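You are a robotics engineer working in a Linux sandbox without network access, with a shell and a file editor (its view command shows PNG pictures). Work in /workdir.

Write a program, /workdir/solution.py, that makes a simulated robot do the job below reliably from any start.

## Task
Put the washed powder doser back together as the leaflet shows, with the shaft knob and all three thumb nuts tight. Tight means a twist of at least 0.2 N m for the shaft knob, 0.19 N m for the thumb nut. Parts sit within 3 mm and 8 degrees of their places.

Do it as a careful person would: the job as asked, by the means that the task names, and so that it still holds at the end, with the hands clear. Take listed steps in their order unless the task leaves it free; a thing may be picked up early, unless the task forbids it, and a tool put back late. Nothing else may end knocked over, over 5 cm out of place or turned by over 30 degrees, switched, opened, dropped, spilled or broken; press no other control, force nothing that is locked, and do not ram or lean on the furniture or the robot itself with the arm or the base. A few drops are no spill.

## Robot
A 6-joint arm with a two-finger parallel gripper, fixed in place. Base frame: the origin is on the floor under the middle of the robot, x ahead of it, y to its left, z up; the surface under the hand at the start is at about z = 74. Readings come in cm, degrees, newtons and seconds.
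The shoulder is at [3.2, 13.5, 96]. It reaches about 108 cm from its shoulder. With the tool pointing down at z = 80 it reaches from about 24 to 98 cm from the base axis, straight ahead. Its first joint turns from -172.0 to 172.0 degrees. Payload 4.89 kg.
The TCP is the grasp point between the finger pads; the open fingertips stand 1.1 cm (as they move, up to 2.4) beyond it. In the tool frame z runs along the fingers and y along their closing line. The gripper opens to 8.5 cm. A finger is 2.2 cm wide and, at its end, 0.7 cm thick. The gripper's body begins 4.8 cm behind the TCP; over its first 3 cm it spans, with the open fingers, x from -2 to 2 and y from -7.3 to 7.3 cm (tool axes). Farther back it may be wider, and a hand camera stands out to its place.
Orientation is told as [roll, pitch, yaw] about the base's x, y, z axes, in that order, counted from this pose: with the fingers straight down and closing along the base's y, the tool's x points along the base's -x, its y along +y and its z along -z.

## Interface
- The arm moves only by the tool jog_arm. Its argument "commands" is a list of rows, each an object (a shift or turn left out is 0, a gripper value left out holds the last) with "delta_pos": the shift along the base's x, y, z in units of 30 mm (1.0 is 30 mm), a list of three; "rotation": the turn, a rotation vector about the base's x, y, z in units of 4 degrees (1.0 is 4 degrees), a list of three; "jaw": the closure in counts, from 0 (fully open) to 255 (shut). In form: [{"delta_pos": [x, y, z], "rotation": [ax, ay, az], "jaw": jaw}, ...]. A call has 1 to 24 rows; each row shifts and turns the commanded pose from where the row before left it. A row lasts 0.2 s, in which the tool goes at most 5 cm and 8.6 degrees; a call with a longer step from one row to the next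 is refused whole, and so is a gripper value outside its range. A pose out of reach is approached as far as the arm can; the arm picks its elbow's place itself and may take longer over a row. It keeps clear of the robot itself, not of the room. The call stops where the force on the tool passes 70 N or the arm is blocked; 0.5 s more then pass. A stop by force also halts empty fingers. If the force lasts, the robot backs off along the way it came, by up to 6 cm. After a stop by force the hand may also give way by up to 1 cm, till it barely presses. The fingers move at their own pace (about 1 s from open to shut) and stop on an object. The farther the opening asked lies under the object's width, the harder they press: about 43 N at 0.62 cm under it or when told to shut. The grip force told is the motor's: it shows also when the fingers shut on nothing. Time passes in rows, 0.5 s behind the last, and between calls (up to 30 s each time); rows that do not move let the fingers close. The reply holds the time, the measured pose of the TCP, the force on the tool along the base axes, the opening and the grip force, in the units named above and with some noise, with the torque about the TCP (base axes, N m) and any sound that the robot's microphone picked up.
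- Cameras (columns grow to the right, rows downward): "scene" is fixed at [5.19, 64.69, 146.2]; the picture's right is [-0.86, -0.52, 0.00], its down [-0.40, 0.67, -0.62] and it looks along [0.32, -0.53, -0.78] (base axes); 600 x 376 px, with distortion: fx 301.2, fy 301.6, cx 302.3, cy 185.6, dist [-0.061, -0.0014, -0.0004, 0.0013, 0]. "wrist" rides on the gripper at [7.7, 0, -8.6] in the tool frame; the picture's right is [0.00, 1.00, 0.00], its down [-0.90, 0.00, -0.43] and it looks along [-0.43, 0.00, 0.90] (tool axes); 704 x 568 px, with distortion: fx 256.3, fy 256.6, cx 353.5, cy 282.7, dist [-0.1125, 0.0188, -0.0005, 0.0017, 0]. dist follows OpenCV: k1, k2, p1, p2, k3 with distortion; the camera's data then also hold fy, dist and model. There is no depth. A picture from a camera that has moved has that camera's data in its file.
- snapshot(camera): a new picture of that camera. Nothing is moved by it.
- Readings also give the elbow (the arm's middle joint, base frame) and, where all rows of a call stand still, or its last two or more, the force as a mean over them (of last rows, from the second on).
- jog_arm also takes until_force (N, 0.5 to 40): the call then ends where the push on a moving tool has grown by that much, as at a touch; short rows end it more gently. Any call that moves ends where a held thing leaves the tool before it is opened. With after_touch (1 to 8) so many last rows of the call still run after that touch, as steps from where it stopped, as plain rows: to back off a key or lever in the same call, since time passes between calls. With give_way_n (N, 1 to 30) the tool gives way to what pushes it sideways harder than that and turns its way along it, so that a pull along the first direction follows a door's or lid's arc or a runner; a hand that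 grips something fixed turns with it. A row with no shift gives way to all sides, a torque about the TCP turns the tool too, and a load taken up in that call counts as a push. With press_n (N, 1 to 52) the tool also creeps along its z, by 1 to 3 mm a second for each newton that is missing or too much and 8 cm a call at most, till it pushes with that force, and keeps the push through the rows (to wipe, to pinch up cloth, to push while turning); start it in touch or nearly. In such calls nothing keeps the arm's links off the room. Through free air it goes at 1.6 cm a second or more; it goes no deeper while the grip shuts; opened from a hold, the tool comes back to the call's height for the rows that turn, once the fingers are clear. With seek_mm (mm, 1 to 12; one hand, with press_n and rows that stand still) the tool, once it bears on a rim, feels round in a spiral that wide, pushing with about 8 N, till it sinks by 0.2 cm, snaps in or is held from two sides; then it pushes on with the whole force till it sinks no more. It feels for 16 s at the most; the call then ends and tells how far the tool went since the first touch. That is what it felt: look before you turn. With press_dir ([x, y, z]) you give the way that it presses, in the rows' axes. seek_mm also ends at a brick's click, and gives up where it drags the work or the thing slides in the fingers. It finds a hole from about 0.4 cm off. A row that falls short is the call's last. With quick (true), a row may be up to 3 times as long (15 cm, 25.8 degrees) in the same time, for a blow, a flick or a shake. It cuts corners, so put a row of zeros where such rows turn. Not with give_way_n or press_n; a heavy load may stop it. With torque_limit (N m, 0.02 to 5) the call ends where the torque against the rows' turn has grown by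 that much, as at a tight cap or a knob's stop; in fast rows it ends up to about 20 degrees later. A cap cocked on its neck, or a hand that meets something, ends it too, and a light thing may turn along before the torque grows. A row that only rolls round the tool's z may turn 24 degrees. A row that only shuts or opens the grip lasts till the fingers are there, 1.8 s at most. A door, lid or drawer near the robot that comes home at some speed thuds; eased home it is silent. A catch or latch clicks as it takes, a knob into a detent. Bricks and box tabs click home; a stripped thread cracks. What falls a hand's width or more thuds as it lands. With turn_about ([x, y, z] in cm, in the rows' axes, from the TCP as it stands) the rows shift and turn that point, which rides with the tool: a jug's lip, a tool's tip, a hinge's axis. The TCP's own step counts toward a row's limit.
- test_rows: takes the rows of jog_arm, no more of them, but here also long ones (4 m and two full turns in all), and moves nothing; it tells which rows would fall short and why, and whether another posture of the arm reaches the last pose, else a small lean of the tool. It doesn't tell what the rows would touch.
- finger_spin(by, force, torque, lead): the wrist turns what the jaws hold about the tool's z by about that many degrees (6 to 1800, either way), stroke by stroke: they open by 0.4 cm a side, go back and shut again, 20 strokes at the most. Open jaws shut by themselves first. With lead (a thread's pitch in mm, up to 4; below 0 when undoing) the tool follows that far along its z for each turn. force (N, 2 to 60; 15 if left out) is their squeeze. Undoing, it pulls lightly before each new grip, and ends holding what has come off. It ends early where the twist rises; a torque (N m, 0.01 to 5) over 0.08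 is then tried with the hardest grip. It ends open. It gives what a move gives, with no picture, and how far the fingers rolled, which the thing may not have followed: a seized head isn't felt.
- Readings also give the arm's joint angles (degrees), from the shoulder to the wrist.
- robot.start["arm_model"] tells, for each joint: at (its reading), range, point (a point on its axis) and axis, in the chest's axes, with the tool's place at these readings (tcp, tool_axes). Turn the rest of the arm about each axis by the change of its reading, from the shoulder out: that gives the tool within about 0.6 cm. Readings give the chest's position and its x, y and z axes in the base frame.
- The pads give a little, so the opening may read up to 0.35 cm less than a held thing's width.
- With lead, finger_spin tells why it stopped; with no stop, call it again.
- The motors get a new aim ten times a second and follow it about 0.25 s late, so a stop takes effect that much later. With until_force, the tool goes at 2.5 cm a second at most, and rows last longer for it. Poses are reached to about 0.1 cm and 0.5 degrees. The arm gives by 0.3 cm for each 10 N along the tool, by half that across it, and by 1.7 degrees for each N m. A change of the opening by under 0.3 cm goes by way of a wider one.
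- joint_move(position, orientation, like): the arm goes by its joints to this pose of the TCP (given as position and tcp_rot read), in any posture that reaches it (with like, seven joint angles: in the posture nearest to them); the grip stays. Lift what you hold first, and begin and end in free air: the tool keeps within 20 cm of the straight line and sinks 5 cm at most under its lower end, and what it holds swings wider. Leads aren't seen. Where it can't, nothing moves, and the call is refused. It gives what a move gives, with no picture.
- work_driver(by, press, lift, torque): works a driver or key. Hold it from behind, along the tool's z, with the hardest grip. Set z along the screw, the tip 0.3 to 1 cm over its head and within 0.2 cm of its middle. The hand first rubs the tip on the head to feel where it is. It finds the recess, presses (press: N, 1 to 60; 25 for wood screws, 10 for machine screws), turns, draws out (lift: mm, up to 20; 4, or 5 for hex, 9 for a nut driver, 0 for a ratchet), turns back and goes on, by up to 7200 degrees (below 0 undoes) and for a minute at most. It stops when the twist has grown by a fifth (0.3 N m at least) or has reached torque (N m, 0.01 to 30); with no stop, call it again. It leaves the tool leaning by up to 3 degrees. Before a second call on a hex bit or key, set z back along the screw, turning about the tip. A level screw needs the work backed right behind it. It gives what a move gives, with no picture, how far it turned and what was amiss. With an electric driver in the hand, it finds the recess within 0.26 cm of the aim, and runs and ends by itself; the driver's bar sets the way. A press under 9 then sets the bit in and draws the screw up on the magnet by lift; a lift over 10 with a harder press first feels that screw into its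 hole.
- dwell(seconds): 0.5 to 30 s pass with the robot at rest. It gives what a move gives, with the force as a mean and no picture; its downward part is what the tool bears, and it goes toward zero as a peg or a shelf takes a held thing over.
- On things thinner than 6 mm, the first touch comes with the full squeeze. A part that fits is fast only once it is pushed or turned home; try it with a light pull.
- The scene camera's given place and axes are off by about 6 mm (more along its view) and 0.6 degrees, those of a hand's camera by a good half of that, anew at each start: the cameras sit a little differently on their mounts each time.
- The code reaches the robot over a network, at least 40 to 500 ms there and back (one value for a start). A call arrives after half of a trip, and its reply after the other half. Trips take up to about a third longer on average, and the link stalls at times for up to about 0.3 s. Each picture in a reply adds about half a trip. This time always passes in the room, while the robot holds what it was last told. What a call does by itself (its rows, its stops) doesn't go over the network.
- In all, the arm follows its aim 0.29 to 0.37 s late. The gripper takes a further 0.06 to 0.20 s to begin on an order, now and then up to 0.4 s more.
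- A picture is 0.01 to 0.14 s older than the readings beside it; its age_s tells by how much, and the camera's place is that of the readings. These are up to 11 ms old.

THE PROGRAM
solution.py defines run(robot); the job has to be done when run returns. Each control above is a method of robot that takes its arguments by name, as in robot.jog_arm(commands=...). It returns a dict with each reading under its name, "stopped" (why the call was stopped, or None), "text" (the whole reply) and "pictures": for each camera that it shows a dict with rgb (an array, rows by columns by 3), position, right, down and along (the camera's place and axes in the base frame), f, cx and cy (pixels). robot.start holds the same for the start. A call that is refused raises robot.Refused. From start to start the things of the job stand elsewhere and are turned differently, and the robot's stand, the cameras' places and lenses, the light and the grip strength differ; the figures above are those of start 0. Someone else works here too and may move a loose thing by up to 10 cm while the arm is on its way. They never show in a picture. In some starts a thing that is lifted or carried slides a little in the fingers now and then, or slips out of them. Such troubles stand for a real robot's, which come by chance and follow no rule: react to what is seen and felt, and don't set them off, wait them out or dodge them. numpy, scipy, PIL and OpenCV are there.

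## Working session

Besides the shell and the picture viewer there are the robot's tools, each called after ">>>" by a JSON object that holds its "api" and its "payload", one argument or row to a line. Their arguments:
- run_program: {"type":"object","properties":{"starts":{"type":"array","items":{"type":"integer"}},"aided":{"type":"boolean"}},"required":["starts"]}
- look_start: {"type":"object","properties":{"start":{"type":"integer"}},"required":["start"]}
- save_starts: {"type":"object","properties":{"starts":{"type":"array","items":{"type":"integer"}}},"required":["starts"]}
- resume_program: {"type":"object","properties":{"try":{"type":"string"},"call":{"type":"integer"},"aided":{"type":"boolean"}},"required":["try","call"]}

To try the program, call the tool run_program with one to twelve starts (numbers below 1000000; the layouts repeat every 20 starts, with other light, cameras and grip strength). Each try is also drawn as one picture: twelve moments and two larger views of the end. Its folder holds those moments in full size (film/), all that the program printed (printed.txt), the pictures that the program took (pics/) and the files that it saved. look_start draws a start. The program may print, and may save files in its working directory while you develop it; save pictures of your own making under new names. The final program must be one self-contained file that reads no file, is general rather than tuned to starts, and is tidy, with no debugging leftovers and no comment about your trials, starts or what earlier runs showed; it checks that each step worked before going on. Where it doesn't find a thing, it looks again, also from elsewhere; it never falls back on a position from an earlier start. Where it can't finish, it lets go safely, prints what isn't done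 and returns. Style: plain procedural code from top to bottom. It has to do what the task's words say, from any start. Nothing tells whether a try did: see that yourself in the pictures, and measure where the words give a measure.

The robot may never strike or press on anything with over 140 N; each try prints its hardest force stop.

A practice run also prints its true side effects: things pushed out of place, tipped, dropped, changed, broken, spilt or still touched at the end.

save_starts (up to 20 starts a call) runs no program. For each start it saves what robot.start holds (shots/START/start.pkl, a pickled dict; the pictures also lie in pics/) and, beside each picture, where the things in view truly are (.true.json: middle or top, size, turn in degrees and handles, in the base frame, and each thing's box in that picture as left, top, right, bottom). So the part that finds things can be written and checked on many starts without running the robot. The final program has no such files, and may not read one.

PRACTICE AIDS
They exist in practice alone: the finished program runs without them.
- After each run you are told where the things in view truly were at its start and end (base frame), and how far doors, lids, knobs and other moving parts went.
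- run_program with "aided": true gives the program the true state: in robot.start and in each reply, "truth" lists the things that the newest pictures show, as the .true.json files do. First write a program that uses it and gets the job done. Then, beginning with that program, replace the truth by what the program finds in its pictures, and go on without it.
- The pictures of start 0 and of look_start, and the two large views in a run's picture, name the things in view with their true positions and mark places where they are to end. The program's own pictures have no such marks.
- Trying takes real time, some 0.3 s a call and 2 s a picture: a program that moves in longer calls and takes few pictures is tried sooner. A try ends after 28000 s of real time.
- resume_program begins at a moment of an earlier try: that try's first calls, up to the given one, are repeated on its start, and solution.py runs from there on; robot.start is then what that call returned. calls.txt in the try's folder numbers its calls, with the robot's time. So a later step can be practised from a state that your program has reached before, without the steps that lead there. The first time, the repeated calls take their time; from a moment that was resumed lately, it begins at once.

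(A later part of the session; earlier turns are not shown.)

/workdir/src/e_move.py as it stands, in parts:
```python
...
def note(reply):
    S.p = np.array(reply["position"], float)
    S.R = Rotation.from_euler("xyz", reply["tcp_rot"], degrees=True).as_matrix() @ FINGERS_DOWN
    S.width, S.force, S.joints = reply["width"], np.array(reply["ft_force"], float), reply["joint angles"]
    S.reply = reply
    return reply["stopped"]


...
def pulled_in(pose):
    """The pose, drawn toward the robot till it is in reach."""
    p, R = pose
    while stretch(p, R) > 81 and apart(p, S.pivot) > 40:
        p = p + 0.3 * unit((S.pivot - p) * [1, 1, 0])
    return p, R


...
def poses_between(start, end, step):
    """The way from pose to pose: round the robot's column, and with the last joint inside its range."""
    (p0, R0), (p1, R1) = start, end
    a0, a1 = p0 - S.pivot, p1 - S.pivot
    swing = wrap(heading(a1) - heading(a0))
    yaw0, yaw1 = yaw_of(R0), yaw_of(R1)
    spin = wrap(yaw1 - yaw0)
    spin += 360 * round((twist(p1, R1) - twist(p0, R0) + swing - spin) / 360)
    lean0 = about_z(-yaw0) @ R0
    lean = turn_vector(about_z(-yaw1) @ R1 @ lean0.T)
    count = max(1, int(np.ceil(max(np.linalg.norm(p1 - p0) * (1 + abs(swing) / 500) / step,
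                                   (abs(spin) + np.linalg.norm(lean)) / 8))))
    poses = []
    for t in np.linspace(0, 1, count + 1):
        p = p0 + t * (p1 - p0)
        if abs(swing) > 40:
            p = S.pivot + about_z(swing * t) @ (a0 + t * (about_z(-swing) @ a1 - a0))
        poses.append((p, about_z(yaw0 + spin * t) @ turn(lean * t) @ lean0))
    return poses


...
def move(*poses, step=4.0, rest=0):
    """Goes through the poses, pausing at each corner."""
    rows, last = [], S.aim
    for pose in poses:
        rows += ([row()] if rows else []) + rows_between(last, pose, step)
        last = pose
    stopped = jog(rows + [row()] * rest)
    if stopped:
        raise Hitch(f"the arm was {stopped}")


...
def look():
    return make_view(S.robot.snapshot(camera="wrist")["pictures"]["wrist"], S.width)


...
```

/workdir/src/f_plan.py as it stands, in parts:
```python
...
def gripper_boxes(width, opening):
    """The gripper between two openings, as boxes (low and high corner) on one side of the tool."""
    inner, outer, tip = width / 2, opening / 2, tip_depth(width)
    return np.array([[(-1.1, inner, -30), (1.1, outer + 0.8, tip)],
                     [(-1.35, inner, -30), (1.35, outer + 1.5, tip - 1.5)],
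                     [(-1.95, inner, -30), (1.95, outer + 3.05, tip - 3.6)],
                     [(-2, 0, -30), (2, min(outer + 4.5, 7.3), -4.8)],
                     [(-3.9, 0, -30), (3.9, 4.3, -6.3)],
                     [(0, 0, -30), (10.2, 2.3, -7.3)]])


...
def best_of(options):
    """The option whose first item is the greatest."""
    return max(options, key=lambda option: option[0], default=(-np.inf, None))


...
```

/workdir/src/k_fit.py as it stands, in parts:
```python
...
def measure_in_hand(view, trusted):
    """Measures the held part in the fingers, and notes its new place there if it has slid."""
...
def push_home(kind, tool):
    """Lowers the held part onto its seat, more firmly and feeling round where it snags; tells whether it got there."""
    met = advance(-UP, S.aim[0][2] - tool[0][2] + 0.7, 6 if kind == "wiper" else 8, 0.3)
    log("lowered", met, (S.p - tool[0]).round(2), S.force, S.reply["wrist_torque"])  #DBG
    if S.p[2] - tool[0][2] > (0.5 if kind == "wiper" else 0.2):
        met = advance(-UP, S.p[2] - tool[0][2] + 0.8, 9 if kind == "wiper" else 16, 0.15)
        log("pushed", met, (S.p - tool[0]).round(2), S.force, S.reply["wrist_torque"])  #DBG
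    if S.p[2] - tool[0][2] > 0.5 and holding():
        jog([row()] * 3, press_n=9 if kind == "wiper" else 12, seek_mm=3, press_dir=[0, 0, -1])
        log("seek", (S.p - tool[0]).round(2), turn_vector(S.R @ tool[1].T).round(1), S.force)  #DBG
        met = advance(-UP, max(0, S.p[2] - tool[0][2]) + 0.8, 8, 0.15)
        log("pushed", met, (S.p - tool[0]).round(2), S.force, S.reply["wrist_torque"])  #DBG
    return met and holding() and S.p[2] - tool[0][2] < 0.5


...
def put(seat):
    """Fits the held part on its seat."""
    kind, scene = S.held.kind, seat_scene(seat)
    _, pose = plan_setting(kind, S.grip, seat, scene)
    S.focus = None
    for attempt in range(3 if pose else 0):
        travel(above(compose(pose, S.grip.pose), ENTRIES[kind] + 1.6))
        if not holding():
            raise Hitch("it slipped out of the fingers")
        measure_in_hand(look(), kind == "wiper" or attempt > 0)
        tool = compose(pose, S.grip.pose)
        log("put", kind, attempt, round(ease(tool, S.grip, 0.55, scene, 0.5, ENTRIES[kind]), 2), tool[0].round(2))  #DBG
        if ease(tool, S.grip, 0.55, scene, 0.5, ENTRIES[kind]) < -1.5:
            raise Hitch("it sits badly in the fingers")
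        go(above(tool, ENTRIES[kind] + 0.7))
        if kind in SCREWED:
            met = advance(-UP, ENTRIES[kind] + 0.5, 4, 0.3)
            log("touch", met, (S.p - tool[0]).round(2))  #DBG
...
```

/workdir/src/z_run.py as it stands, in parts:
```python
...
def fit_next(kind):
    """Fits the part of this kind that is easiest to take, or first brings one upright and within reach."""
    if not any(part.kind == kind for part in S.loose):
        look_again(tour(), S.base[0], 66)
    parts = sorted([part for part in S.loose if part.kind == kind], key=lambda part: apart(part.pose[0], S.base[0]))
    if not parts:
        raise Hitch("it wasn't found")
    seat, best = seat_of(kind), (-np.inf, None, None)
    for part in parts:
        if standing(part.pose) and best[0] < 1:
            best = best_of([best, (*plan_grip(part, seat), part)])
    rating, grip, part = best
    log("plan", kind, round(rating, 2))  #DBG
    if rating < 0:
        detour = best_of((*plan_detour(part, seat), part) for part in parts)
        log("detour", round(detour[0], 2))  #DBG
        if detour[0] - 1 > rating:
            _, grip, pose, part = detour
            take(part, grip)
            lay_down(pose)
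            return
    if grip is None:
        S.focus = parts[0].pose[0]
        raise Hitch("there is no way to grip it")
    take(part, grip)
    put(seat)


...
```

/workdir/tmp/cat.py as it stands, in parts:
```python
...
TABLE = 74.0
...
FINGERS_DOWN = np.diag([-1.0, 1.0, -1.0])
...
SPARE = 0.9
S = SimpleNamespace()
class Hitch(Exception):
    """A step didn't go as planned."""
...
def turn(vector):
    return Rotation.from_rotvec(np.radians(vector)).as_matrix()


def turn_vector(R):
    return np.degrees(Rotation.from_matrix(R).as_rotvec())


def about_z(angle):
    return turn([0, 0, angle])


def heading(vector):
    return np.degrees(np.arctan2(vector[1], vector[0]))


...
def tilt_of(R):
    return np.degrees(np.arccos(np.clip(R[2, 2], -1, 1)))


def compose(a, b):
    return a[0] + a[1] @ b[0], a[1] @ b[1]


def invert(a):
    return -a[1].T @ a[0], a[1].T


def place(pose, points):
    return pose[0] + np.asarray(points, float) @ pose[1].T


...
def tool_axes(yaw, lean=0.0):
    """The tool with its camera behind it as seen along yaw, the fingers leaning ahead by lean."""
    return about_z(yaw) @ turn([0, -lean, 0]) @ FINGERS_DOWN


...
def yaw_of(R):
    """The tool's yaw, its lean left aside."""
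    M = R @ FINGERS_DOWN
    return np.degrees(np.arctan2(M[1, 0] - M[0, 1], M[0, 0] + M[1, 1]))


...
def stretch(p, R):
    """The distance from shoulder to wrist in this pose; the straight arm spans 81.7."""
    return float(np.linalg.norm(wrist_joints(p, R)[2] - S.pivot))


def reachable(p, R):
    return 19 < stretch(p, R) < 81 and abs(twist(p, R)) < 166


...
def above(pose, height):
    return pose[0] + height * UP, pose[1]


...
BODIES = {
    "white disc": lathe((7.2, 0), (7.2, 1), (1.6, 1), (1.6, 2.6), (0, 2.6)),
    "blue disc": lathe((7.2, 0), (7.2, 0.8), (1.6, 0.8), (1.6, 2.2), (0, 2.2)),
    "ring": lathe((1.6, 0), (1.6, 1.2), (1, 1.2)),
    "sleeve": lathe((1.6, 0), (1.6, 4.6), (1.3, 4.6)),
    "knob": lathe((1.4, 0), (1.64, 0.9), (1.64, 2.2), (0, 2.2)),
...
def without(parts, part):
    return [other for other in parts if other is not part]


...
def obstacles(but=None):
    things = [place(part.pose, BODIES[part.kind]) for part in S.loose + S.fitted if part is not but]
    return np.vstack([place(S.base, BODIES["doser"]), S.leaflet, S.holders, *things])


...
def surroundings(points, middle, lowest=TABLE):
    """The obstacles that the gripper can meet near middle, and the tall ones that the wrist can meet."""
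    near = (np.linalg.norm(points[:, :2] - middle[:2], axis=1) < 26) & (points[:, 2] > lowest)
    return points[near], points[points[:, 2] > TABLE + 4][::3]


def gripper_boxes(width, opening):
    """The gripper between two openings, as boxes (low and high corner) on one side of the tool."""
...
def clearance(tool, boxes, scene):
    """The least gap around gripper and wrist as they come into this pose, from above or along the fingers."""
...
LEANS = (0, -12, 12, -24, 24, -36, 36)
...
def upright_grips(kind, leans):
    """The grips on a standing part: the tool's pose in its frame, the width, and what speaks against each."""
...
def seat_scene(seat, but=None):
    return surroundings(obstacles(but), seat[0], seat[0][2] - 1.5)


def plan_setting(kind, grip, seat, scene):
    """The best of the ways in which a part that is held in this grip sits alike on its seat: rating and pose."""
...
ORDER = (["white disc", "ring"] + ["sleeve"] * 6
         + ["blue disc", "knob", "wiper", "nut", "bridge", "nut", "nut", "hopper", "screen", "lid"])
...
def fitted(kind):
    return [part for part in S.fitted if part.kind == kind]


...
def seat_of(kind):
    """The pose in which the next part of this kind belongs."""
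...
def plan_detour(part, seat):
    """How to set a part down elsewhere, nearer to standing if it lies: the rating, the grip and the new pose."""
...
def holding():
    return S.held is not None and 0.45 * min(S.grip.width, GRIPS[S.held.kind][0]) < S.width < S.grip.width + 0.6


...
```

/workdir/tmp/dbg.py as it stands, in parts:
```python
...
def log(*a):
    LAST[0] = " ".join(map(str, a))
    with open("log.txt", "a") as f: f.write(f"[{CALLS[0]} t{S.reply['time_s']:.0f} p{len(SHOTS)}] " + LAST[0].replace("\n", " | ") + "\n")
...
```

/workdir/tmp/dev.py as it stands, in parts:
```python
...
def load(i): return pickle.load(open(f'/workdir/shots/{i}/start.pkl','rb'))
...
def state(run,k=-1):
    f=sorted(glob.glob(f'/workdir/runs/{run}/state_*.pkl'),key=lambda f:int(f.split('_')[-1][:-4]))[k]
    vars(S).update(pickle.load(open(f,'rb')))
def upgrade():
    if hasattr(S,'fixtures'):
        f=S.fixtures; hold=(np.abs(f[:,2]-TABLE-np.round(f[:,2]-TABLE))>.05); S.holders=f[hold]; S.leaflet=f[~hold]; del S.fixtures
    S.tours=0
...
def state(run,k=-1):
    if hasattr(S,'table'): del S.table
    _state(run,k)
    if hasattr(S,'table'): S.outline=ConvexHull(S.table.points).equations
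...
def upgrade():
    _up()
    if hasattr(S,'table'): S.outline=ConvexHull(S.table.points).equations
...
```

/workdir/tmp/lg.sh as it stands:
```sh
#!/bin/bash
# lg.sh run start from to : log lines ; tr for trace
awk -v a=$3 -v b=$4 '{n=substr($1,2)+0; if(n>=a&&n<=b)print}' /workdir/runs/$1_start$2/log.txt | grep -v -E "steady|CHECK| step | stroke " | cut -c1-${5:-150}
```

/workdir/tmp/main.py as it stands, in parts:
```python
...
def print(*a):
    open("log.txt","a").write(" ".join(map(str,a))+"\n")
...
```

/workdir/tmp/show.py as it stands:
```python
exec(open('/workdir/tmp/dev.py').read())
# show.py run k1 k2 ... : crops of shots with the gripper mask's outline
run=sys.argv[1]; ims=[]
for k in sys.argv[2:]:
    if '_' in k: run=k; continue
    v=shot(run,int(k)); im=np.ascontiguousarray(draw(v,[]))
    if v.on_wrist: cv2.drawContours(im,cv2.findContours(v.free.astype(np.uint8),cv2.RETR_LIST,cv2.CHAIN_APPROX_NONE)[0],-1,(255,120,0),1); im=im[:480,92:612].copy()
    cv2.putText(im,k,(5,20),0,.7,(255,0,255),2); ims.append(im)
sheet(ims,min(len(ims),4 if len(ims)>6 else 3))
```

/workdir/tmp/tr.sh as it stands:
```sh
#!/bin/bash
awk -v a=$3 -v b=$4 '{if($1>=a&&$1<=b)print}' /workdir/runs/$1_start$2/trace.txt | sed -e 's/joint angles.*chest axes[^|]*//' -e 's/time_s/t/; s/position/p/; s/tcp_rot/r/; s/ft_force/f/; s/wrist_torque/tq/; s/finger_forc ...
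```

```bash
cd /workdir; python3 - <<'EOF'
import re
def sub(f,a,b,n=1):
    s=open(f).read(); assert s.count(a)==n,(f,a,s.count(a)); open(f,'w').write(s.replace(a,b))
sub('src/e_move.py','''    S.reply = reply
    return reply["stopped"]
''','''    S.reply = reply
    return reply["stopped"] or ("out of reach" if "out of reach" in reply.get("text", "") else None)
''')
sub('src/e_move.py','''    lean0 = about_z(-yaw0) @ R0
    lean = turn_vector(about_z(-yaw1) @ R1 @ lean0.T)
    count = max(1, int(np.ceil(max(np.linalg.norm(p1 - p0) * (1 + abs(swing) / 500) / step,
                                   (abs(spin) + np.linalg.norm(lean)) / 8))))
    poses = []
    for t in np.linspace(0, 1, count + 1):
        p = p0 + t * (p1 - p0)
        if abs(swing) > 40:
            p = S.pivot + about_z(swing * t) @ (a0 + t * (about_z(-swing) @ a1 - a0))
        poses.append((p, about_z(yaw0 + spin * t) @ turn(lean * t) @ lean0))
    return poses
''','''    lean0, lean1 = turn_vector(R0 @ tool_axes(yaw0).T), turn_vector(R1 @ tool_axes(yaw1).T)

    def blend(first, last, t):
        bend = swing if abs(swing) > 40 else 0
        return about_z(bend * t) @ (first + t * (about_z(-bend) @ last - first))

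    def pose_at(t):
        return S.pivot + blend(a0, a1, t), turn(blend(lean0, lean1, t)) @ tool_axes(yaw0 + spin * t)

    fine = [pose_at(t) for t in np.linspace(0, 1, 21)]
    count = max(20 * max(np.linalg.norm(b[0] - a[0]) / step, np.linalg.norm(turn_vector(b[1] @ a[1].T)) / 8)
                for a, b in zip(fine, fine[1:]))
    return [start, *[pulled_in(pose_at(t)) for t in np.linspace(0, 1, int(np.ceil(count)) + 1)[1:-1]], end]
''')
sub('src/e_move.py','''        raise Hitch(f"the arm was {stopped}")''','''        raise Hitch(f"the move ended early ({stopped})")''')
sub('src/f_plan.py','''    return np.array([[(-1.1, inner, -30), (1.1, outer + 0.8, tip)],
                     [(-1.35, inner, -30), (1.35, outer + 1.5, tip - 1.5)],
                     [(-1.95, inner, -30), (1.95, outer + 3.05, tip - 3.6)],
                     [(-2, 0, -30), (2, min(outer + 4.5, 7.3), -4.8)],
''','''    link = np.linspace(outer + 3.05, max(outer + 3.05, 6.7), 4)
    return np.array([[(-1.1, inner, -30), (1.1, outer + 0.8, tip)],
                     [(-1.35, inner, -30), (1.35, outer + 1.5, tip - 1.5)],
                     [(-1.95, inner, -30), (1.95, link[0], tip - 3.6)],
                     [(-1.6, inner, -30), (1.6, link[1] + 0.1, -3.2)],
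                     [(-2, 0, -30), (2, link[2], -4.5)],
                     [(-2, 0, -30), (2, link[3], -5.6)],
''')
sub('src/z_run.py','''    if rating < 0:
        detour = best_of((*plan_detour(part, seat), part) for part in parts)
        log("detour", round(detour[0], 2))  #DBG
        if detour[0] - 1 > rating:
''','''    wariness = 0.4 * min(S.hitches, 2)
    if rating < wariness:
        detour = best_of((*plan_detour(part, seat), part) for part in parts)
        log("detour", round(detour[0], 2))  #DBG
        if detour[0] > rating + 1 - wariness:
''')
sub('src/k_fit.py','''    return met and holding() and S.p[2] - tool[0][2] < 0.5
''','''    return (met or S.force[2] > 4) and holding() and S.p[2] - tool[0][2] < 0.5
''')
sub('src/k_fit.py','''measure_in_hand(look(), kind == "wiper" or attempt > 0)''','''measure_in_hand(look(), kind in ("wiper", "bridge") or attempt > 0)''')
EOF
grep -h -E "in hand|put bridge|lowered|pushed|seek|take bridge" runs/01[346]_start*/log.txt | grep -A4 -B1 "put bridge" | cut -c1-140 | head -90
```

```text
[396 t874 p85] in hand [ 0.03  0.01 -0.05  0.   -0.83  0.12] 0.74 w 0.91 
[396 t874 p85] put bridge 0 0.5 [ 64.02 -28.73  87.87]
[398 t878 p85] lowered True [ 0.02 -0.01  1.75] [ 1.6 -0.3 -3.3] [-0.06, -0.06, -0.03]
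[399 t883 p85] pushed True [-0.01 -0.02 -0.04] [-0.3  1.5  0.9] [0.15, -0.13, -0.23]
[416 t912 p90] in hand [ 0.02  0.03 -0.04  0.   -0.38 -0.  ] 1.0 w 2.48 
[426 t941 p91] in hand [-0.11  0.01 -0.06  0.   -0.03 -0.  ] 0.94 w 2.45 
--
[389 t755 p86] in hand [ 0.03  0.02 -0.02  0.   -0.6  -0.  ] 0.66 w 0.97 
[389 t755 p86] put bridge 0 0.5 [60.61 15.06 87.88]
[391 t760 p86] lowered True [ 0.03 -0.03  0.02] [-0.5  0.2 -1.7] [0.02, -0.02, -0.06]
[408 t784 p91] in hand [ 0.03  0.02 -0.04 -0.   -0.2  -0.  ] 1.0 w 2.35 
[511 t964 p96] in hand [ 0.01  0.   -0.03  0.   -0.2   0.  ] 1.0 w 2.43 
[610 t1140 p101] in hand [ 0.04 -0.    0.01  0.    0.21  0.  ] 0.77 w 0.43 
--
[396 t964 p86] in hand [-0.13  0.   -0.33  0.    2.96 -0.49] 0.18 w 0.77 SLID
[396 t964 p86] put bridge 0 0.5 [ 57.3  -35.49  88.03]
[398 t969 p86] lowered True [-0.05 -0.1   1.48] [-0.1  1.3 -0.3] [0.07, 0.05, -0.17]
[399 t973 p86] pushed False [ 0.07 -0.06 -0.61] [1.1 0.9 3.3] [-0.19, 0.14, 0.03]
[42 t109 p18] in hand [ 0.01 -0.01 -0.    0.   -0.16  0.12] 0.54 w 3.19 
[45 t118 p18] lowered True [-0.04  0.02  0.02] [ 1.2 -1.5  2.8] [-0.16, 0.14, -0.01]
--
[372 t799 p93] in hand [-0.04 -0.07  0.14 -0.    1.26  0.68] 0.68 w 0.99 
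[372 t799 p93] put bridge 0 0.5 [75.56 29.96 87.86]
[374 t803 p93] lowered True [ 0.09 -0.05  1.78] [ 0.   0.4 -2.6] [0.0, -0.03, 0.0]
[375 t807 p93] pushed False [-0.    0.01 -0.01] [-2.3 -0.5 11.4] [-0.08, 0.18, 0.15]
[378 t811 p94] in hand [-0.05 -0.08  0.14 -0.    1.41  1.19] 0.77 w 0.99 
[378 t811 p94] put bridge 1 0.5 [75.65 30.11 88.  ]
[380 t815 p94] lowered True [-0.04 -0.06  0.82] [-1.9 -0.1 -3.2] [-0.02, 0.0, -0.02]
[381 t818 p94] pushed False [-0.03 -0.04 -0.18] [-4.9 -0.6 10.3] [0.05, 0.15, 0.05]
[384 t822 p95] in hand [ 0.    0.03 -0.04 -0.    1.31  0.5 ] 0.68 w 0.91 
[384 t822 p95] put bridge 2 0.5 [75.62 30.18 87.95]
[386 t825 p95] lowered True [ 0.07 -0.04  1.68] [ 0.3  0.1 -2.4] [-0.02, -0.05, -0.01]
[387 t829 p95] pushed False [-0.03 -0.04 -0.14] [-4.7 -4.7 12.3] [0.03, 0.16, 0.0]
[407 t885 p101] take bridge [51. 60. 74.] tilt 0 grip [ 0.   -1.72  2.63] 0.96 lean 0
[419 t906 p105] in hand [ 0.04  0.03 -0.01 -0.   -0.72  0.02] 0.68 w 0.94 
[419 t906 p105] put bridge 0 0.5 [75.6  30.03 87.63]
[421 t911 p105] lowered True [-0.09 -0.06  0.03] [ 0.7  0.9 -2.7] [0.08, -0.06, -0.06]
[438 t937 p110] in hand [-0.05 -0.01  0.04 -0.    0.07  0.  ] 0.94 w 2.46 
[684 t1496 p164] in hand [-0.07 -0.05  0.13 -0.    0.58 -0.  ] 0.94 w 2.45 
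[782 t1664 p168] in hand [ 0.04 -0.04  0.1   0.    0.29  0.02] 0.95 w 0.44 
--
[342 t703 p78] in hand [ 0.   -0.03 -0.04 -0.   -0.3   0.01] 0.56 w 0.95 
[342 t703 p78] put bridge 0 0.5 [ 67.53 -32.23  87.78]
[344 t708 p78] lowered True [0.02 0.02 0.01] [-0.4  0.1 -3.2] [-0.02, -0.02, 0.0]
[361 t734 p83] in hand [-0.05  0.01  0.05 -0.    0.17 -0.  ] 0.94 w 2.45 
[408 t847 p87] in hand [-0.07 -0.01  0.11 -0.    0.46 -0.  ] 0.94 w 2.47 
[464 t972 p91] in hand [ 0.03  0.01  0.04  0.    0.11 -0.  ] 0.67 w 0.32 
--
[358 t851 p84] in hand [ 0.02 -0.02  0.02 -0.   -0.28 -0.03] 0.74 w 0.91 
[358 t851 p84] put bridge 0 0.5 [ 78.14 -35.72  88.22]
[360 t857 p84] lowered True [ 0.03 -0.06  0.01] [-0.5  0.3 -3.1] [0.01, -0.06, -0.09]
[377 t888 p89] in hand [-0.03 -0.    0.02 -0.   -0.11  0.  ] 0.94 w 2.4 
[475 t1162 p109] in hand [-0.06  0.01  0.04 -0.    0.27  0.  ] 1.0 w 2.49 
[524 t1286 p113] in hand [-0.07  0.04  0.06  0.   -0.25  0.01] 0.64 w 0.39 
--
[642 t1647 p173] in hand [-0.03 -0.07  0.13  0.    1.35  0.51] 0.84 w 0.92 
[642 t1647 p173] put bridge 0 0.5 [ 53.38 -39.32  87.73]
[644 t1652 p173] lowered True [0.02 0.03 0.01] [-0.5 -0.1 -2.2] [-0.04, 0.0, 0.0]
[661 t1682 p178] in hand [-0.02  0.01  0.01  0.   -0.04  0.  ] 1.0 w 2.48 
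[756 t1858 p182] in hand [ 0.08 -0.    0.23  0.    0.35 -0.  ] 1.0 w 2.36 
[833 t2011 p186] in hand [-0.03 -0.03  0.05 -0.   -0.1  -0.  ] 0.97 w 0.35 
```

```bash
cd /workdir; (python3 tmp/t11.py 0 1 2 7 8 > tmp/o1.txt 2>&1 &) ; python3 tmp/t11.py 9 12 13 15 18; sleep 5; cat tmp/o1.txt
```

```text
start 9 | sleeve: r1.10 lean12 out0.0 seat0.0 5.2s | sleeve: r1.00 lean12 out0.0 seat0.0 2.5s | bridge: r1.21 lean0 out3.0 seat0.0 0.2s
start 12 | sleeve: r1.13 lean12 out0.0 seat0.0 1.1s | sleeve: r0.95 lean36 out0.0 seat0.0 0.5s | nut r-0.06 DETOUR 0.40 | nut: r-0.06 lean0 out0.8 seat0.0 5.1s
start 13 | sleeve: r1.01 lean12 out0.0 seat0.0 8.0s | nut r-inf DETOUR 1.15 lean 12->12 to [-6. 37.  0.] tilt 0 c0.10 0.5s
start 15 | sleeve: r0.98 lean12 out0.0 seat0.0 7.0s | wiper: r1.03 lean12 out0.0 seat0.0 0.8s | bridge: r1.18 lean0 out1.5 seat0.0 0.5s | hopper: r1.24 lean0 out0.8 seat0.0 2.4s
start 18 | ring: r0.20 lean12 out0.8 seat0.0 4.3s | sleeve: r1.12 lean12 out0.0 seat0.0 0.8s | sleeve: r0.99 lean12 out0.0 seat0.0 3.7s | wiper r-0.66 DETOUR -0.62 | wiper: r-0.66 lean24 out0.8 seat0.0 1.3s | bridge: r0.85 lean12 out0.0 seat0.0 0.6s | nut: r1.18 lean0 out0.0 seat0.5 0.2s | nut r-inf DETOUR 1.04 lean 12->12 to [-13.  30.   0.] tilt 0 c0.10 2.1s | nut: r1.04 lean0 out0.0 seat4.5 3.8s | hopper: r1.06 lean24 out0.0 seat0.0 0.2s | screen: r1.15 lean12 out0.0 seat0.0 0.6s | lid: r1.09 lean12 out0.0 seat0.0 0.8s
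start 0 | sleeve: r1.01 lean12 out0.0 seat0.0 8.1s | blue disc: r1.13 lean12 out0.0 seat0.0 0.9s | hopper: r1.25 lean0 out0.8 seat0.0 2.6s | lid: r1.15 lean12 out0.0 seat0.0 0.6s
start 1 | sleeve: r0.99 lean12 out0.0 seat0.0 6.1s
start 2 | sleeve: r1.01 lean12 out0.0 seat0.0 1.4s | knob r-inf DETOUR 1.05 lean 24->24 to [-21.  23.   0.] tilt 0 c0.19 0.3s | bridge r-inf DETOUR -inf bridge:NONE | nut r-inf DETOUR 0.45 lean 48->48 to [-19.  25.   0.] tilt 0 c0.38 4.5s
start 7 | sleeve: r0.93 lean12 out0.0 seat0.0 6.1s | bridge r-inf DETOUR -inf bridge:NONE | lid: r1.15 lean12 out0.0 seat0.0 0.6s
```

```bash
cd /workdir; cat > tmp/t40.py <<'EOF'
exec(open('/workdir/tmp/dev.py').read())
for i in map(int,sys.argv[1:]):
    vars(S).update(pickle.load(open(f'tmp/S{i}.pkl','rb'))); S.held=None; upgrade()
    for kind in ORDER[:12]:
        seat=seat_of(kind); p=[p for p in S.loose if p.kind==kind][0]; p.pose=seat; S.loose=without(S.loose,p); S.fitted.append(p)
    p=[p for p in S.loose if p.kind=='bridge'][0]
    print(i,'bridge at',place(invert(S.base),p.pose[0]).round(1),'yaw',round(heading(p.pose[1][:,0])-heading(S.base[1][:,0])), [(q.kind,place(invert(S.base),q.pose[0]).round(0)[:2]) for q in S.loose])
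    scene=surroundings(obstacles(p),p.pose[0],TABLE+.1); sc2=seat_scene(seat_of('bridge'),p)
    for g in upright_grips('bridge',(0,-24,24)):
        tool=compose(p.pose,g.pose); b=gripper_boxes(g.width,g.width+SPARE)
        gaps=[clearance(tool,np.array([b[0],k]),scene) for k in b]
        print(g.pose[0].round(1),round(yaw_of(g.pose[1])),round(tilt_of(g.pose[1]@FINGERS_DOWN)),reachable(*tool),np.round(gaps,1),round(plan_setting('bridge',g,seat_of('bridge'),sc2)[0],2))
EOF
python3 tmp/t40.py 2 7; grep -E "take bridge|plan bridge" runs/016_start[27]/log.txt
```

```text
2 bridge at [-11.6  -1.8   0. ] yaw 82 [('lid', array([-20., -40.])), ('screen', array([  0., -48.])), ('bridge', array([-12.,  -2.])), ('nut', array([-3., 14.])), ('nut', array([-28.,   0.])), ('hopper', array([ 13., -24.]))]
[ 0.  -1.7  2.6] 0 0 True [-0.4 -0.9 -1.2 -1.6 -2.  -1.  -0.4 -0.4] 0.46
[ 0.  -1.7  2.6] 180 0 True [-0.4 -0.9 -1.2 -1.6 -2.  -1.  -0.4 -0.4] 0.45
[0.  1.7 2.6] 0 0 True [ 0.2  1.7  0.6  1.   0.1 -0.7  1.4  2.9] 0.45
[0.  1.7 2.6] 180 0 True [ 0.2  1.7  0.6  1.   0.1 -0.7  1.4  2.9] 0.46
[-2.7  0.   2.4] 0 0 True [-0.1 -0.7 -0.3 -0.3 -0.6 -0.7 -0.1 -0.1] 0.06
[-2.7  0.   2.4] 180 0 True [-0.1 -0.7 -0.3 -0.3 -0.6 -0.7 -0.1 -0.1] 0.06
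[0.  0.  2.4] 0 0 True [-0.4 -0.9 -1.2 -1.3 -1.7 -1.2 -0.4 -0.4] -0.8
[0.  0.  2.4] 180 0 True [-0.4 -0.9 -1.2 -1.3 -1.7 -1.2 -0.4 -0.4] -0.8
[2.7 0.  2.4] 0 0 True [-0.6 -1.  -1.6 -1.6 -2.  -1.2 -0.6 -0.6] 0.06
[2.7 0.  2.4] 180 0 True [-0.6 -1.  -1.6 -1.6 -2.  -1.2 -0.6 -0.6] 0.06
[-2.4  0.   2.7] 0 24 True [-0.2 -0.8 -1.3 -1.5 -1.8 -1.7 -0.3 -0.2] -0.32
[-3.   0.   2.7] 180 24 True [-0.1 -0.6 -0.6 -0.1 -0.1 -0.1 -0.1 -0.1] 0.21
[0.3 0.  2.7] 0 24 True [-0.5 -0.8 -1.7 -1.6 -2.  -1.7 -0.5 -0.5] -0.8
[-0.3  0.   2.7] 180 24 True [-0.4 -1.  -0.7 -0.5 -0.6 -0.6 -0.4 -0.4] -0.8
[3.  0.  2.7] 0 24 True [-0.6 -0.9 -1.6 -1.6 -1.9 -1.6 -0.6 -0.6] 0.21
[2.4 0.  2.7] 180 24 True [-0.6 -0.9 -1.4 -1.5 -1.6 -1.5 -0.6 -0.6] -0.32
[-3.   0.   2.7] 0 24 True [-0.1 -0.6 -0.6 -0.1 -0.1 -0.1 -0.1 -0.1] 0.2
[-2.4 -0.   2.7] 180 24 True [-0.2 -0.8 -1.3 -1.5 -1.8 -1.7 -0.3 -0.2] -0.32
[-0.3  0.   2.7] 0 24 True [-0.4 -1.  -0.7 -0.5 -0.6 -0.6 -0.4 -0.4] -0.8
[ 0.3 -0.   2.7] 180 24 True [-0.5 -0.8 -1.7 -1.6 -2.  -1.7 -0.5 -0.5] -0.8
[2.4 0.  2.7] 0 24 True [-0.6 -0.9 -1.4 -1.5 -1.6 -1.5 -0.6 -0.6] -0.32
[ 3.  -0.   2.7] 180 24 True [-0.6 -0.9 -1.6 -1.6 -1.9 -1.6 -0.6 -0.6] 0.2
7 bridge at [-11.5  -0.9   0. ] yaw 84 [('lid', array([-26., -11.])), ('screen', array([-11., -44.])), ('bridge', array([-12.,  -1.])), ('nut', array([-15.,  37.])), ('nut', array([-22.,  10.])), ('hopper', array([ 12., -32.]))]
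[ 0.  -1.7  2.6] 0 0 True [-0.4 -0.9 -1.3 -1.6 -2.  -1.  -0.4 -0.4] 0.45
[ 0.  -1.7  2.6] 180 0 True [-0.4 -0.9 -1.3 -1.6 -2.  -1.  -0.4 -0.4] 0.46
[0.  1.7 2.6] 0 0 True [ 0.2  1.7  0.6  0.9  0.1 -0.7  1.6  2.9] 0.46
[0.  1.7 2.6] 180 0 True [ 0.2  1.7  0.6  0.9  0.1 -0.7  1.6  2.9] 0.45
[-2.7  0.   2.4] 0 0 True [-0.2 -0.8 -0.7 -0.7 -1.  -1.2 -0.2 -0.2] 0.06
[-2.7  0.   2.4] 180 0 True [-0.2 -0.8 -0.7 -0.7 -1.  -1.2 -0.2 -0.2] 0.06
[0.  0.  2.4] 0 0 True [-0.4 -0.9 -1.3 -1.6 -1.9 -1.2 -0.4 -0.4] -0.8
[0.  0.  2.4] 180 0 True [-0.4 -0.9 -1.3 -1.6 -1.9 -1.2 -0.4 -0.4] -0.8
[2.7 0.  2.4] 0 0 True [-0.6 -0.9 -1.5 -1.6 -2.  -1.2 -0.6 -0.6] 0.06
[2.7 0.  2.4] 180 0 True [-0.6 -0.9 -1.5 -1.6 -2.  -1.2 -0.6 -0.6] 0.06
[-2.4  0.   2.7] 0 24 True [-0.3 -0.9 -1.4 -1.6 -2.  -1.6 -0.3 -0.3] -0.32
[-3.   0.   2.7] 180 24 True [-0.2 -0.8 -0.6 -0.2 -0.2 -0.2 -0.2 -0.2] 0.2
[0.3 0.  2.7] 0 24 True [-0.5 -0.8 -1.5 -1.6 -2.  -1.7 -0.5 -0.5] -0.8
[-0.3  0.   2.7] 180 24 True [-0.5 -1.  -1.  -0.9 -1.  -1.1 -0.5 -0.5] -0.8
[3.  0.  2.7] 0 24 True [-0.6 -1.  -1.3 -1.3 -1.5 -1.5 -0.6 -0.6] 0.2
[2.4 0.  2.7] 180 24 True [-0.6 -0.9 -1.5 -1.5 -1.8 -1.6 -0.6 -0.6] -0.32
[-3.   0.   2.7] 0 24 True [-0.2 -0.8 -0.6 -0.2 -0.2 -0.2 -0.2 -0.2] 0.19
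[-2.4 -0.   2.7] 180 24 True [-0.3 -0.9 -1.4 -1.6 -2.  -1.6 -0.3 -0.3] -0.33
[-0.3  0.   2.7] 0 24 True [-0.5 -1.  -1.  -0.9 -1.  -1.1 -0.5 -0.5] -0.81
[ 0.3 -0.   2.7] 180 24 True [-0.5 -0.8 -1.5 -1.6 -2.  -1.7 -0.5 -0.5] -0.81
[2.4 0.  2.7] 0 24 True [-0.6 -0.9 -1.5 -1.5 -1.8 -1.6 -0.6 -0.6] -0.33
[ 3.  -0.   2.7] 180 24 True [-0.6 -1.  -1.3 -1.3 -1.5 -1.5 -0.6 -0.6] 0.19
runs/016_start2/log.txt:[342 t821 p80] plan bridge 0.85
runs/016_start2/log.txt:[342 t821 p80] take bridge [ 64.1 -24.2  74. ] tilt 0 grip [0.   1.72 2.63] 0.96 lean 0
runs/016_start7/log.txt:[342 t917 p82] plan bridge 0.89
runs/016_start7/log.txt:[342 t917 p82] take bridge [ 43.5 -23.7  74. ] tilt 0 grip [0.   1.72 2.63] 0.96 lean 0
runs/016_start7/log.txt:[366 t984 p90] plan bridge 0.86
runs/016_start7/log.txt:[366 t984 p90] take bridge [ 43.5 -23.6  74. ] tilt 0 grip [0.   1.72 2.63] 0.96 lean 0
runs/016_start7/log.txt:[390 t1058 p98] plan bridge 0.71
runs/016_start7/log.txt:[390 t1058 p98] take bridge [ 43.5 -23.6  74. ] tilt 0 grip [0.   1.72 2.63] 0.96 lean 0
runs/016_start7/log.txt:[414 t1126 p106] plan bridge 0.5
runs/016_start7/log.txt:[414 t1126 p106] take bridge [ 43.5 -23.6  74. ] tilt 0 grip [ 0.   -1.72  2.63] 0.96 lean 0
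runs/016_start7/log.txt:[438 t1199 p114] plan bridge 0.69
runs/016_start7/log.txt:[438 t1199 p114] take bridge [ 43.5 -23.6  74. ] tilt 0 grip [0.   1.72 2.63] 0.96 lean 0
runs/016_start7/log.txt:[462 t1269 p122] plan bridge 0.62
runs/016_start7/log.txt:[462 t1269 p122] take bridge [ 43.5 -23.7  74. ] tilt 0 grip [ 0.   -1.72  2.63] 0.96 lean 0
runs/016_start7/log.txt:[486 t1336 p130] plan bridge 0.85
runs/016_start7/log.txt:[486 t1336 p130] take bridge [ 43.5 -23.6  74. ] tilt 0 grip [0.   1.72 2.63] 0.96 lean 0
```

```bash
cd /workdir; tmp/lg.sh 016 2 342 360; echo; tmp/lg.sh 016 7 342 356; tmp/lg.sh 016 7 366 380;  tmp/lg.sh 016 7 414 428; tmp/tr.sh 016 7 348 354;  tmp/tr.sh 016 2 348 356
```

```text
[342 t821 p80] screwed nut 0.43 2179
[342 t821 p80] plan bridge 0.85
[342 t821 p80] take bridge [ 64.1 -24.2  74. ] tilt 0 grip [0.   1.72 2.63] 0.96 lean 0
[345 t828 p81] remeasure bridge [0.01 0.   0.  ] [ 0.  0. -0.] 0.91
[347 t830 p82] remeasure bridge [ 0.01 -0.01  0.  ] [ 0.  0. -0.] 0.85
[349 t834 p82] down [-0.01  0.01  0.4 ] [ 0.3 -1.1 -0.9]
[351 t838 p82] shut 0.91 42.7 [-0.02  0.02  0.39] [-0.2  0.4  2.5]
[352 t838 p83] remeasure bridge [-0. -0.  0.] [ 0.   0.  -0.2] 0.73
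[352 t838 p83] grip [-0.02  0.01  0.39] [-0.  -0.1  0.2]
[352 t838 p83] way out [-0.7  1.3  0. ]
[358 t851 p84] in hand [ 0.02 -0.02  0.02 -0.   -0.28 -0.03] 0.74 w 0.91 
[358 t851 p84] put bridge 0 0.5 [ 78.14 -35.72  88.22]
[360 t857 p84] lowered True [ 0.03 -0.06  0.01] [-0.5  0.3 -3.1] [0.01, -0.06, -0.09]

[342 t917 p82] screwed nut 0.455 2198
[342 t917 p82] plan bridge 0.89
[342 t917 p82] take bridge [ 43.5 -23.7  74. ] tilt 0 grip [0.   1.72 2.63] 0.96 lean 0
[345 t923 p83] remeasure bridge [0.06 0.02 0.  ] [0. 0. 0.] 0.94
[347 t925 p84] remeasure bridge [0.01 0.02 0.  ] [0. 0. 0.] 0.81
[349 t930 p84] down [-0.01  0.01  0.69] [-0.3  0.2  0.5]
[351 t934 p84] HITCH bridge the fingers met something on their way down [ 42.4 -22.3  84.4] 2.69
[366 t984 p90] recognise bridge [ 43.5 -23.6  74.5] -> [ 43.5 -23.6  74.6] tilt 0 0.94
[366 t984 p90] missed {}
[366 t984 p90] plan bridge 0.86
[366 t984 p90] take bridge [ 43.5 -23.6  74. ] tilt 0 grip [0.   1.72 2.63] 0.96 lean 0
[370 t1003 p91] remeasure bridge [-0.01 -0.    0.  ] [0. 0. 0.] 0.97
[372 t1006 p92] remeasure bridge [ 0.   -0.02  0.  ] [0. 0. 0.] 0.89
[374 t1010 p92] down [-0.06 -0.13  0.79] [-0.4 -0.5  0.1]
[376 t1014 p92] HITCH bridge the fingers met something on their way down [ 42.4 -22.4  84.5] 2.69
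[414 t1126 p106] recognise bridge [ 43.5 -23.7  74.5] -> [ 43.5 -23.6  74.6] tilt 0 0.94
[414 t1126 p106] missed {}
[414 t1126 p106] plan bridge 0.5
[414 t1126 p106] take bridge [ 43.5 -23.6  74. ] tilt 0 grip [ 0.   -1.72  2.63] 0.96 lean 0
[418 t1142 p107] remeasure bridge [-0.   -0.03  0.  ] [0. 0. 0.] 0.98
[420 t1145 p108] remeasure bridge [-0.01 -0.01  0.  ] [ 0.  0. -0.] 0.81
[422 t1149 p108] down [ 0.08 -0.27  1.16] [-1.3  0.9  0.6]
[424 t1153 p108] HITCH bridge the fingers met something on their way down [ 42.4 -22.6  84.7] 2.8
348 jog_arm 3 {} t: 928.0 | p: [42.55, -22.24, 78.06] | r: [-0.1, 0.1, 40.7] | f: [0.2, -1.5, -1.0] |  tq: [0.01, -0.04, 0.0] | width: 1.79 | ff: 0.1 | 
349 jog_arm 3 {'until_force': 6} t: 929.7 | p: [42.45, -22.27, 77.32] | r: [-0.2, 0.0, 40.7] | f: [-0.3, 0.2, 0.5] | tq: [-0.04, -0.06, 0.05] | width: 1.79 | ff: 0.0 | | stopped in row 3: the force on the tool changed by as much as was asked; the commanded pos
350 jog_arm 1 {} t: 931.2 | p: [42.42, -22.23, 77.33] | r: [-0.3, 0.0, 40.3] | f: [-2.2, 1.5, 0.2] |  tq: [-0.09, -0.09, 0.02] | width: 2.69 | ff: 0.0 | 
351 jog_arm 9 {} t: 934.1 | p: [42.35, -22.29, 84.45] | r: [-0.1, 0.0, 40.2] | f: [0.4, 0.3, -0.1] |  tq: [-0.01, 0.02, -0.01] | width: 2.69 | ff: 0.0 | 
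352 jog_arm 4 {} t: 936.0 | p: [42.35, -22.29, 84.45] | r: [-0.1, 0.0, 40.2] | f: [0.5, -0.6, -0.7] |  tq: [0.02, -0.01, -0.02] | width: 2.69 | ff: 0.1 | 
353 jog_arm 24 {} t: 942.0 | p: [48.32, -19.75, 96.87] | r: [0.3, -0.1, -125.3] | f: [0.3, 0.0, 0.2] | tq: [-0.02, 0.0, 0.01] | width: 2.69 | ff: 0.0 | 
354 jog_arm 4 {} t: 943.9 | p: [48.82, -19.54, 97.44] | r: [0.2, -0.1, -141.0] | f: [0.7, -0.8, -0.8] |  tq: [0.0, 0.01, 0.01] | width: 2.69 | ff: 0.1 | 
348 jog_arm 3 {} t: 832.7 | p: [63.03, -22.69, 78.08] | r: [0.0, -0.1, 37.1] | f: [0.6, -0.1, 0.5] |  tq: [0.01, -0.03, -0.02] | width: 1.86 | ff: 0.1 | 
349 jog_arm 3 {'until_force': 6} t: 834.4 | p: [63.08, -22.78, 77.03] | r: [-0.1, -0.1, 37.1] | f: [0.3, -1.1, -0.9] | tq: [0.04, -0.02, -0.01] | width: 1.86 | ff: 0.0 | | stopped in row 3: the force on the tool changed by as much as was asked; the commanded p
350 jog_arm 1 {} t: 836.1 | p: [63.07, -22.77, 77.02] | r: [-0.1, -0.1, 37.1] | f: [-0.7, -0.4, 0.2] |  tq: [0.01, -0.07, -0.03] | width: 0.91 | ff: 42.8 | 
351 jog_arm 2 {} t: 837.5 | p: [63.07, -22.77, 77.02] | r: [-0.1, -0.1, 37.1] | f: [-0.2, 0.4, 2.5] |  tq: [-0.12, 0.22, -0.08] | width: 0.91 | ff: 42.7 | 
352 snapshot 0 {'camera': 'wrist'} taken
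353 jog_arm 1 {'until_force': 15} t: 839.4 | p: [63.04, -22.76, 77.21] | r: [0.0, 0.0, 37.1] | f: [0.2, 0.2, -2.5] | tq: [0.02, 0.02, -0.01] | width: 0.91 | ff: 43.1 | 
354 jog_arm 4 {'until_force': 12} t: 841.1 | p: [62.37, -21.52, 77.23] | r: [0.0, -0.1, 37.1] | f: [0.3, 0.0, -3.2] | tq: [0.09, -0.01, 0.02] | width: 0.91 | ff: 43.0 | 
355 jog_arm 7 {'until_force': 15} t: 843.4 | p: [62.36, -21.53, 80.73] | r: [0.0, -0.1, 37.1] | f: [0.6, -0.8, -1.9] | tq: [0.01, 0.0, 0.01] | width: 0.91 | ff: 42.9 | 
356 jog_arm 24 {} t: 849.2 | p: [75.54, -33.25, 91.83] | r: [0.0, 0.0, -103.2] | f: [-0.4, -0.9, -1.6] | tq: [0.01, -0.02, -0.01] | width: 0.91 | ff: 42.9 | 
```

```bash
cd /workdir; cat > tmp/t41.py <<'EOF'
exec(open('/workdir/tmp/dev.py').read())
state('016_start18',10); upgrade(); S.hitches=0
print(len(S.fitted),[(q.kind,place(invert(S.base),q.pose[0]).round(0)[:2]) for q in S.loose])
p=[p for p in S.loose if p.kind=='wiper'][0]
print(p.pose[0],turn_vector(p.pose[1]),tilt_of(p.pose[1]))
scene=surroundings(obstacles(p),p.pose[0],TABLE+.1); sc2=seat_scene(seat_of('wiper'),p)
for g in upright_grips('wiper',LEANS+(48,-48)):
    tool=compose(p.pose,g.pose); b=gripper_boxes(g.width,g.width+SPARE)
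    if not reachable(*tool): continue
    gaps=[clearance(tool,np.array([b[0],k]),scene) for k in b]
    if min(gaps)>-0.6: print(g.pose[0].round(1),round(yaw_of(g.pose[1])),round(tilt_of(g.pose[1]@FINGERS_DOWN)),round(stretch(*above(tool,6)),1),np.round(gaps,1),round(plan_setting('wiper',g,seat_of('wiper'),sc2)[0],2))
EOF
python3 tmp/t41.py; grep -E "take wiper|plan wiper|detour" runs/016_start18/log.txt | head -4; tmp/lg.sh 016 18 275 290; python3 tmp/show.py 016_start18 2 3 4 69
```

```text
10 [('lid', array([-22., -46.])), ('screen', array([ -9., -49.])), ('bridge', array([-15.,  -2.])), ('wiper', array([  2., -17.])), ('nut', array([-16.,  41.])), ('nut', array([ 3., 37.])), ('nut', array([-8., 20.])), ('hopper', array([  9., -28.]))]
[ 48.49  -79.502  75.492] [ 6.725  3.718 12.718] 7.668053192683225
[1.6 0.  2.9] 180 24 81.6 [ 0.2  0.2  0.2  0.2  0.2 -0.3  0.2  0.2] 0.45
[1.6 0.  2.9] 0 24 81.6 [ 0.2  0.2  0.2  0.2  0.2 -0.3  0.2  0.2] 0.46
[-3.3  0.   2.7] 0 48 79.0 [ 0.1  0.1  0.1  0.1  0.1 -0.3  0.1  0.1] 0.3
[-2.3  0.   2.7] 0 48 79.0 [ 0.   0.   0.   0.   0.  -0.4  0.   0. ] 0.45
[-1.3  0.   2.7] 0 48 79.0 [-0.  -0.  -0.  -0.  -0.  -0.5 -0.  -0. ] 0.45
[-3.3  0.   2.7] 180 48 79.0 [ 0.1  0.1  0.1  0.1  0.1 -0.3  0.1  0.1] 0.31
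[-2.3  0.   2.7] 180 48 79.0 [ 0.   0.   0.   0.   0.  -0.4  0.   0. ] 0.46
[-1.3  0.   2.7] 180 48 79.0 [-0.  -0.  -0.  -0.  -0.  -0.5 -0.  -0. ] 0.46
[275 t727 p73] plan wiper -0.55
[275 t727 p73] detour -0.08
[275 t727 p73] take wiper [ 48.5 -79.5  75.5] tilt 8 grip [-2.85  0.    2.85] 2.2 lean 34
[306 t821 p83] plan wiper -1.24
[275 t727 p73] screwed knob 0.335 2167
[275 t727 p73] plan wiper -0.55
[275 t727 p73] detour -0.08
[275 t727 p73] take wiper [ 48.5 -79.5  75.5] tilt 8 grip [-2.85  0.    2.85] 2.2 lean 34
[284 t748 p76] remeasure wiper [ 0.02 -0.06 -0.01] [-2.8  1.1 -0.5] 0.91
[286 t751 p77] remeasure wiper [-0.04  0.03  0.09] [ 1.3  0.6 -0.1] 0.96
[288 t760 p77] down [5.09 3.38 3.76] [ 0.5  0.  -0.2]
[290 t763 p77] shut 0.0 23.8 [5.07 3.49 3.76] [-0.7 -0.7 -0.4]
```

View /workdir/tmp/v.png

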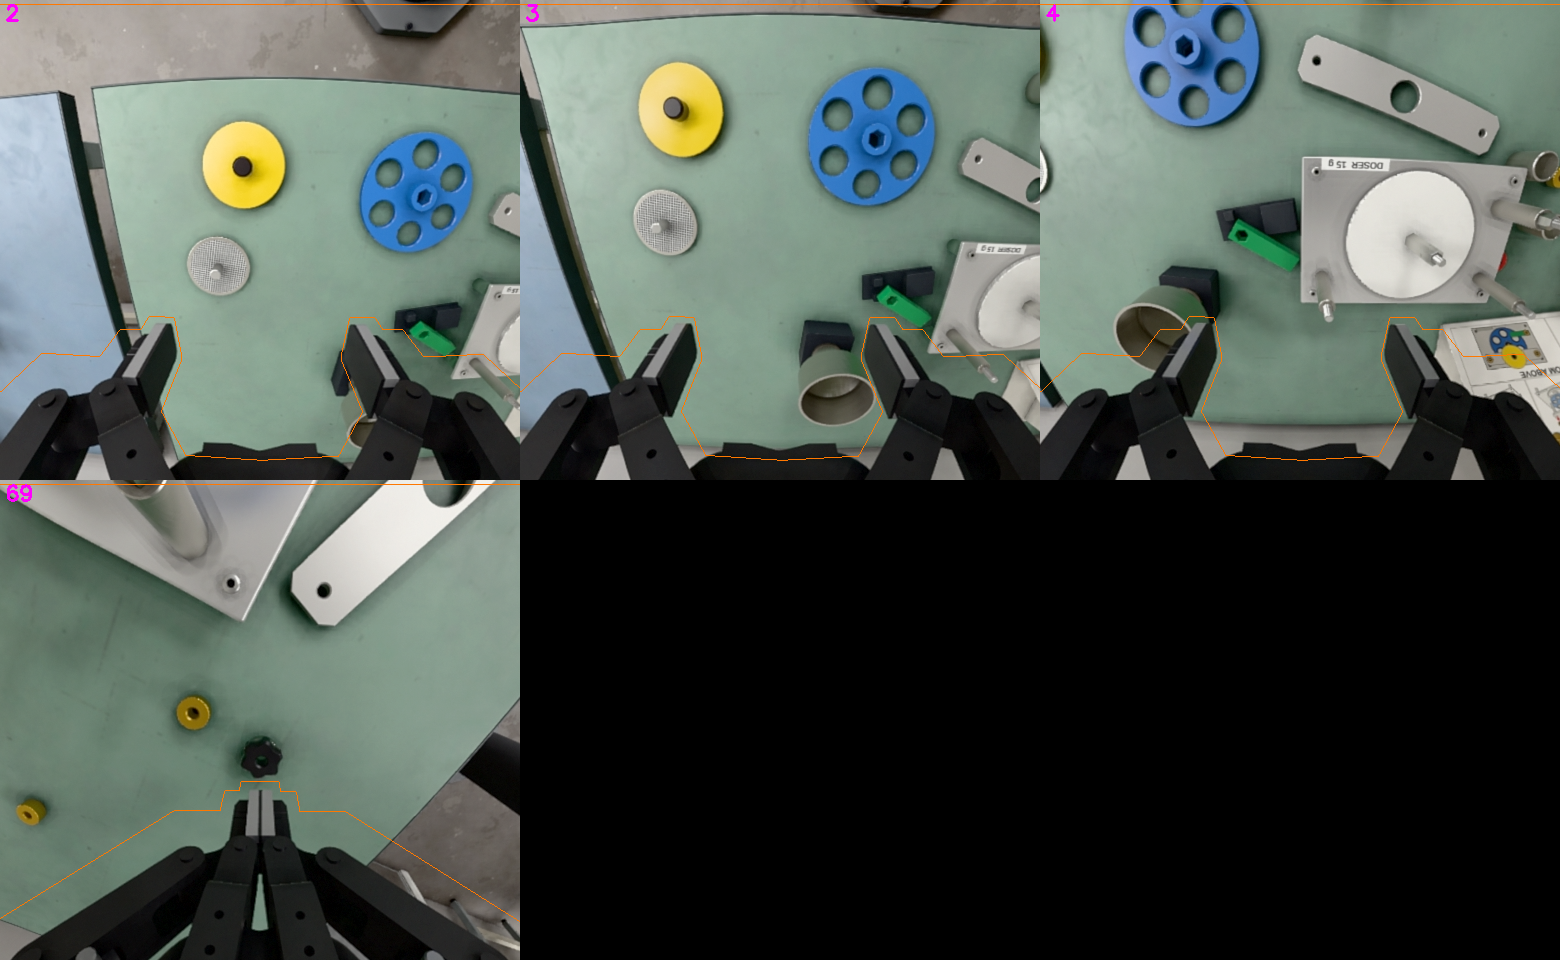

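```bash
cd /workdir; cat >> tmp/t41.py <<'EOF'
for pp,r in (([46.7, -79.04, 91.56],[-1.4, 5.2, -19.7]),([46.12, -78.69, 90.86],[-1.4, 6.7, -26.2])):
    print(stretch(np.array(pp),Rotation.from_euler('xyz',r,degrees=True).as_matrix()@FINGERS_DOWN))
g=[g for g in upright_grips('wiper',(24,))if abs(g.pose[0][0]-1.6)<.1][0]
tool=compose(p.pose,g.pose); b=gripper_boxes(g.width,g.width+SPARE)
for q in S.loose+S.fitted:
    if q is not p: print(q.kind,round(clearance(tool,b,(place(q.pose,BODIES[q.kind]),scene[1])),2),end='; ')
print(clearance(tool,b,(place(S.base,BODIES['doser']),scene[1])),clearance(tool,b,(S.holders,scene[1])))
EOF
python3 tmp/t41.py | tail -3; grep -h -i "out of reach" runs/016_start18/trace.txt | grep -o "joint angles[^|]*" | head -3
```

```text
81.65109465432933
81.6832674761931
lid 2.58; screen 2.58; bridge 2.58; nut 2.58; nut 2.58; nut 2.58; hopper -0.35; white disc 2.58; ring 2.58; sleeve 2.58; sleeve 2.58; sleeve 2.58; sleeve 2.58; sleeve 2.58; sleeve 2.58; blue disc 2.58; knob 2.58; 0.18894409666214582 0.45688288249146786
joint angles: [-70.1, 74.1, 0.0, 3.5, 75.3, 94.9, -50.3] 
joint angles: [-70.4, 74.4, 0.0, 2.7, 74.3, 94.1, -47.1] 
joint angles: [-70.4, 74.6, 0.0, 2.6, 74.0, 94.4, -44.0] 
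```

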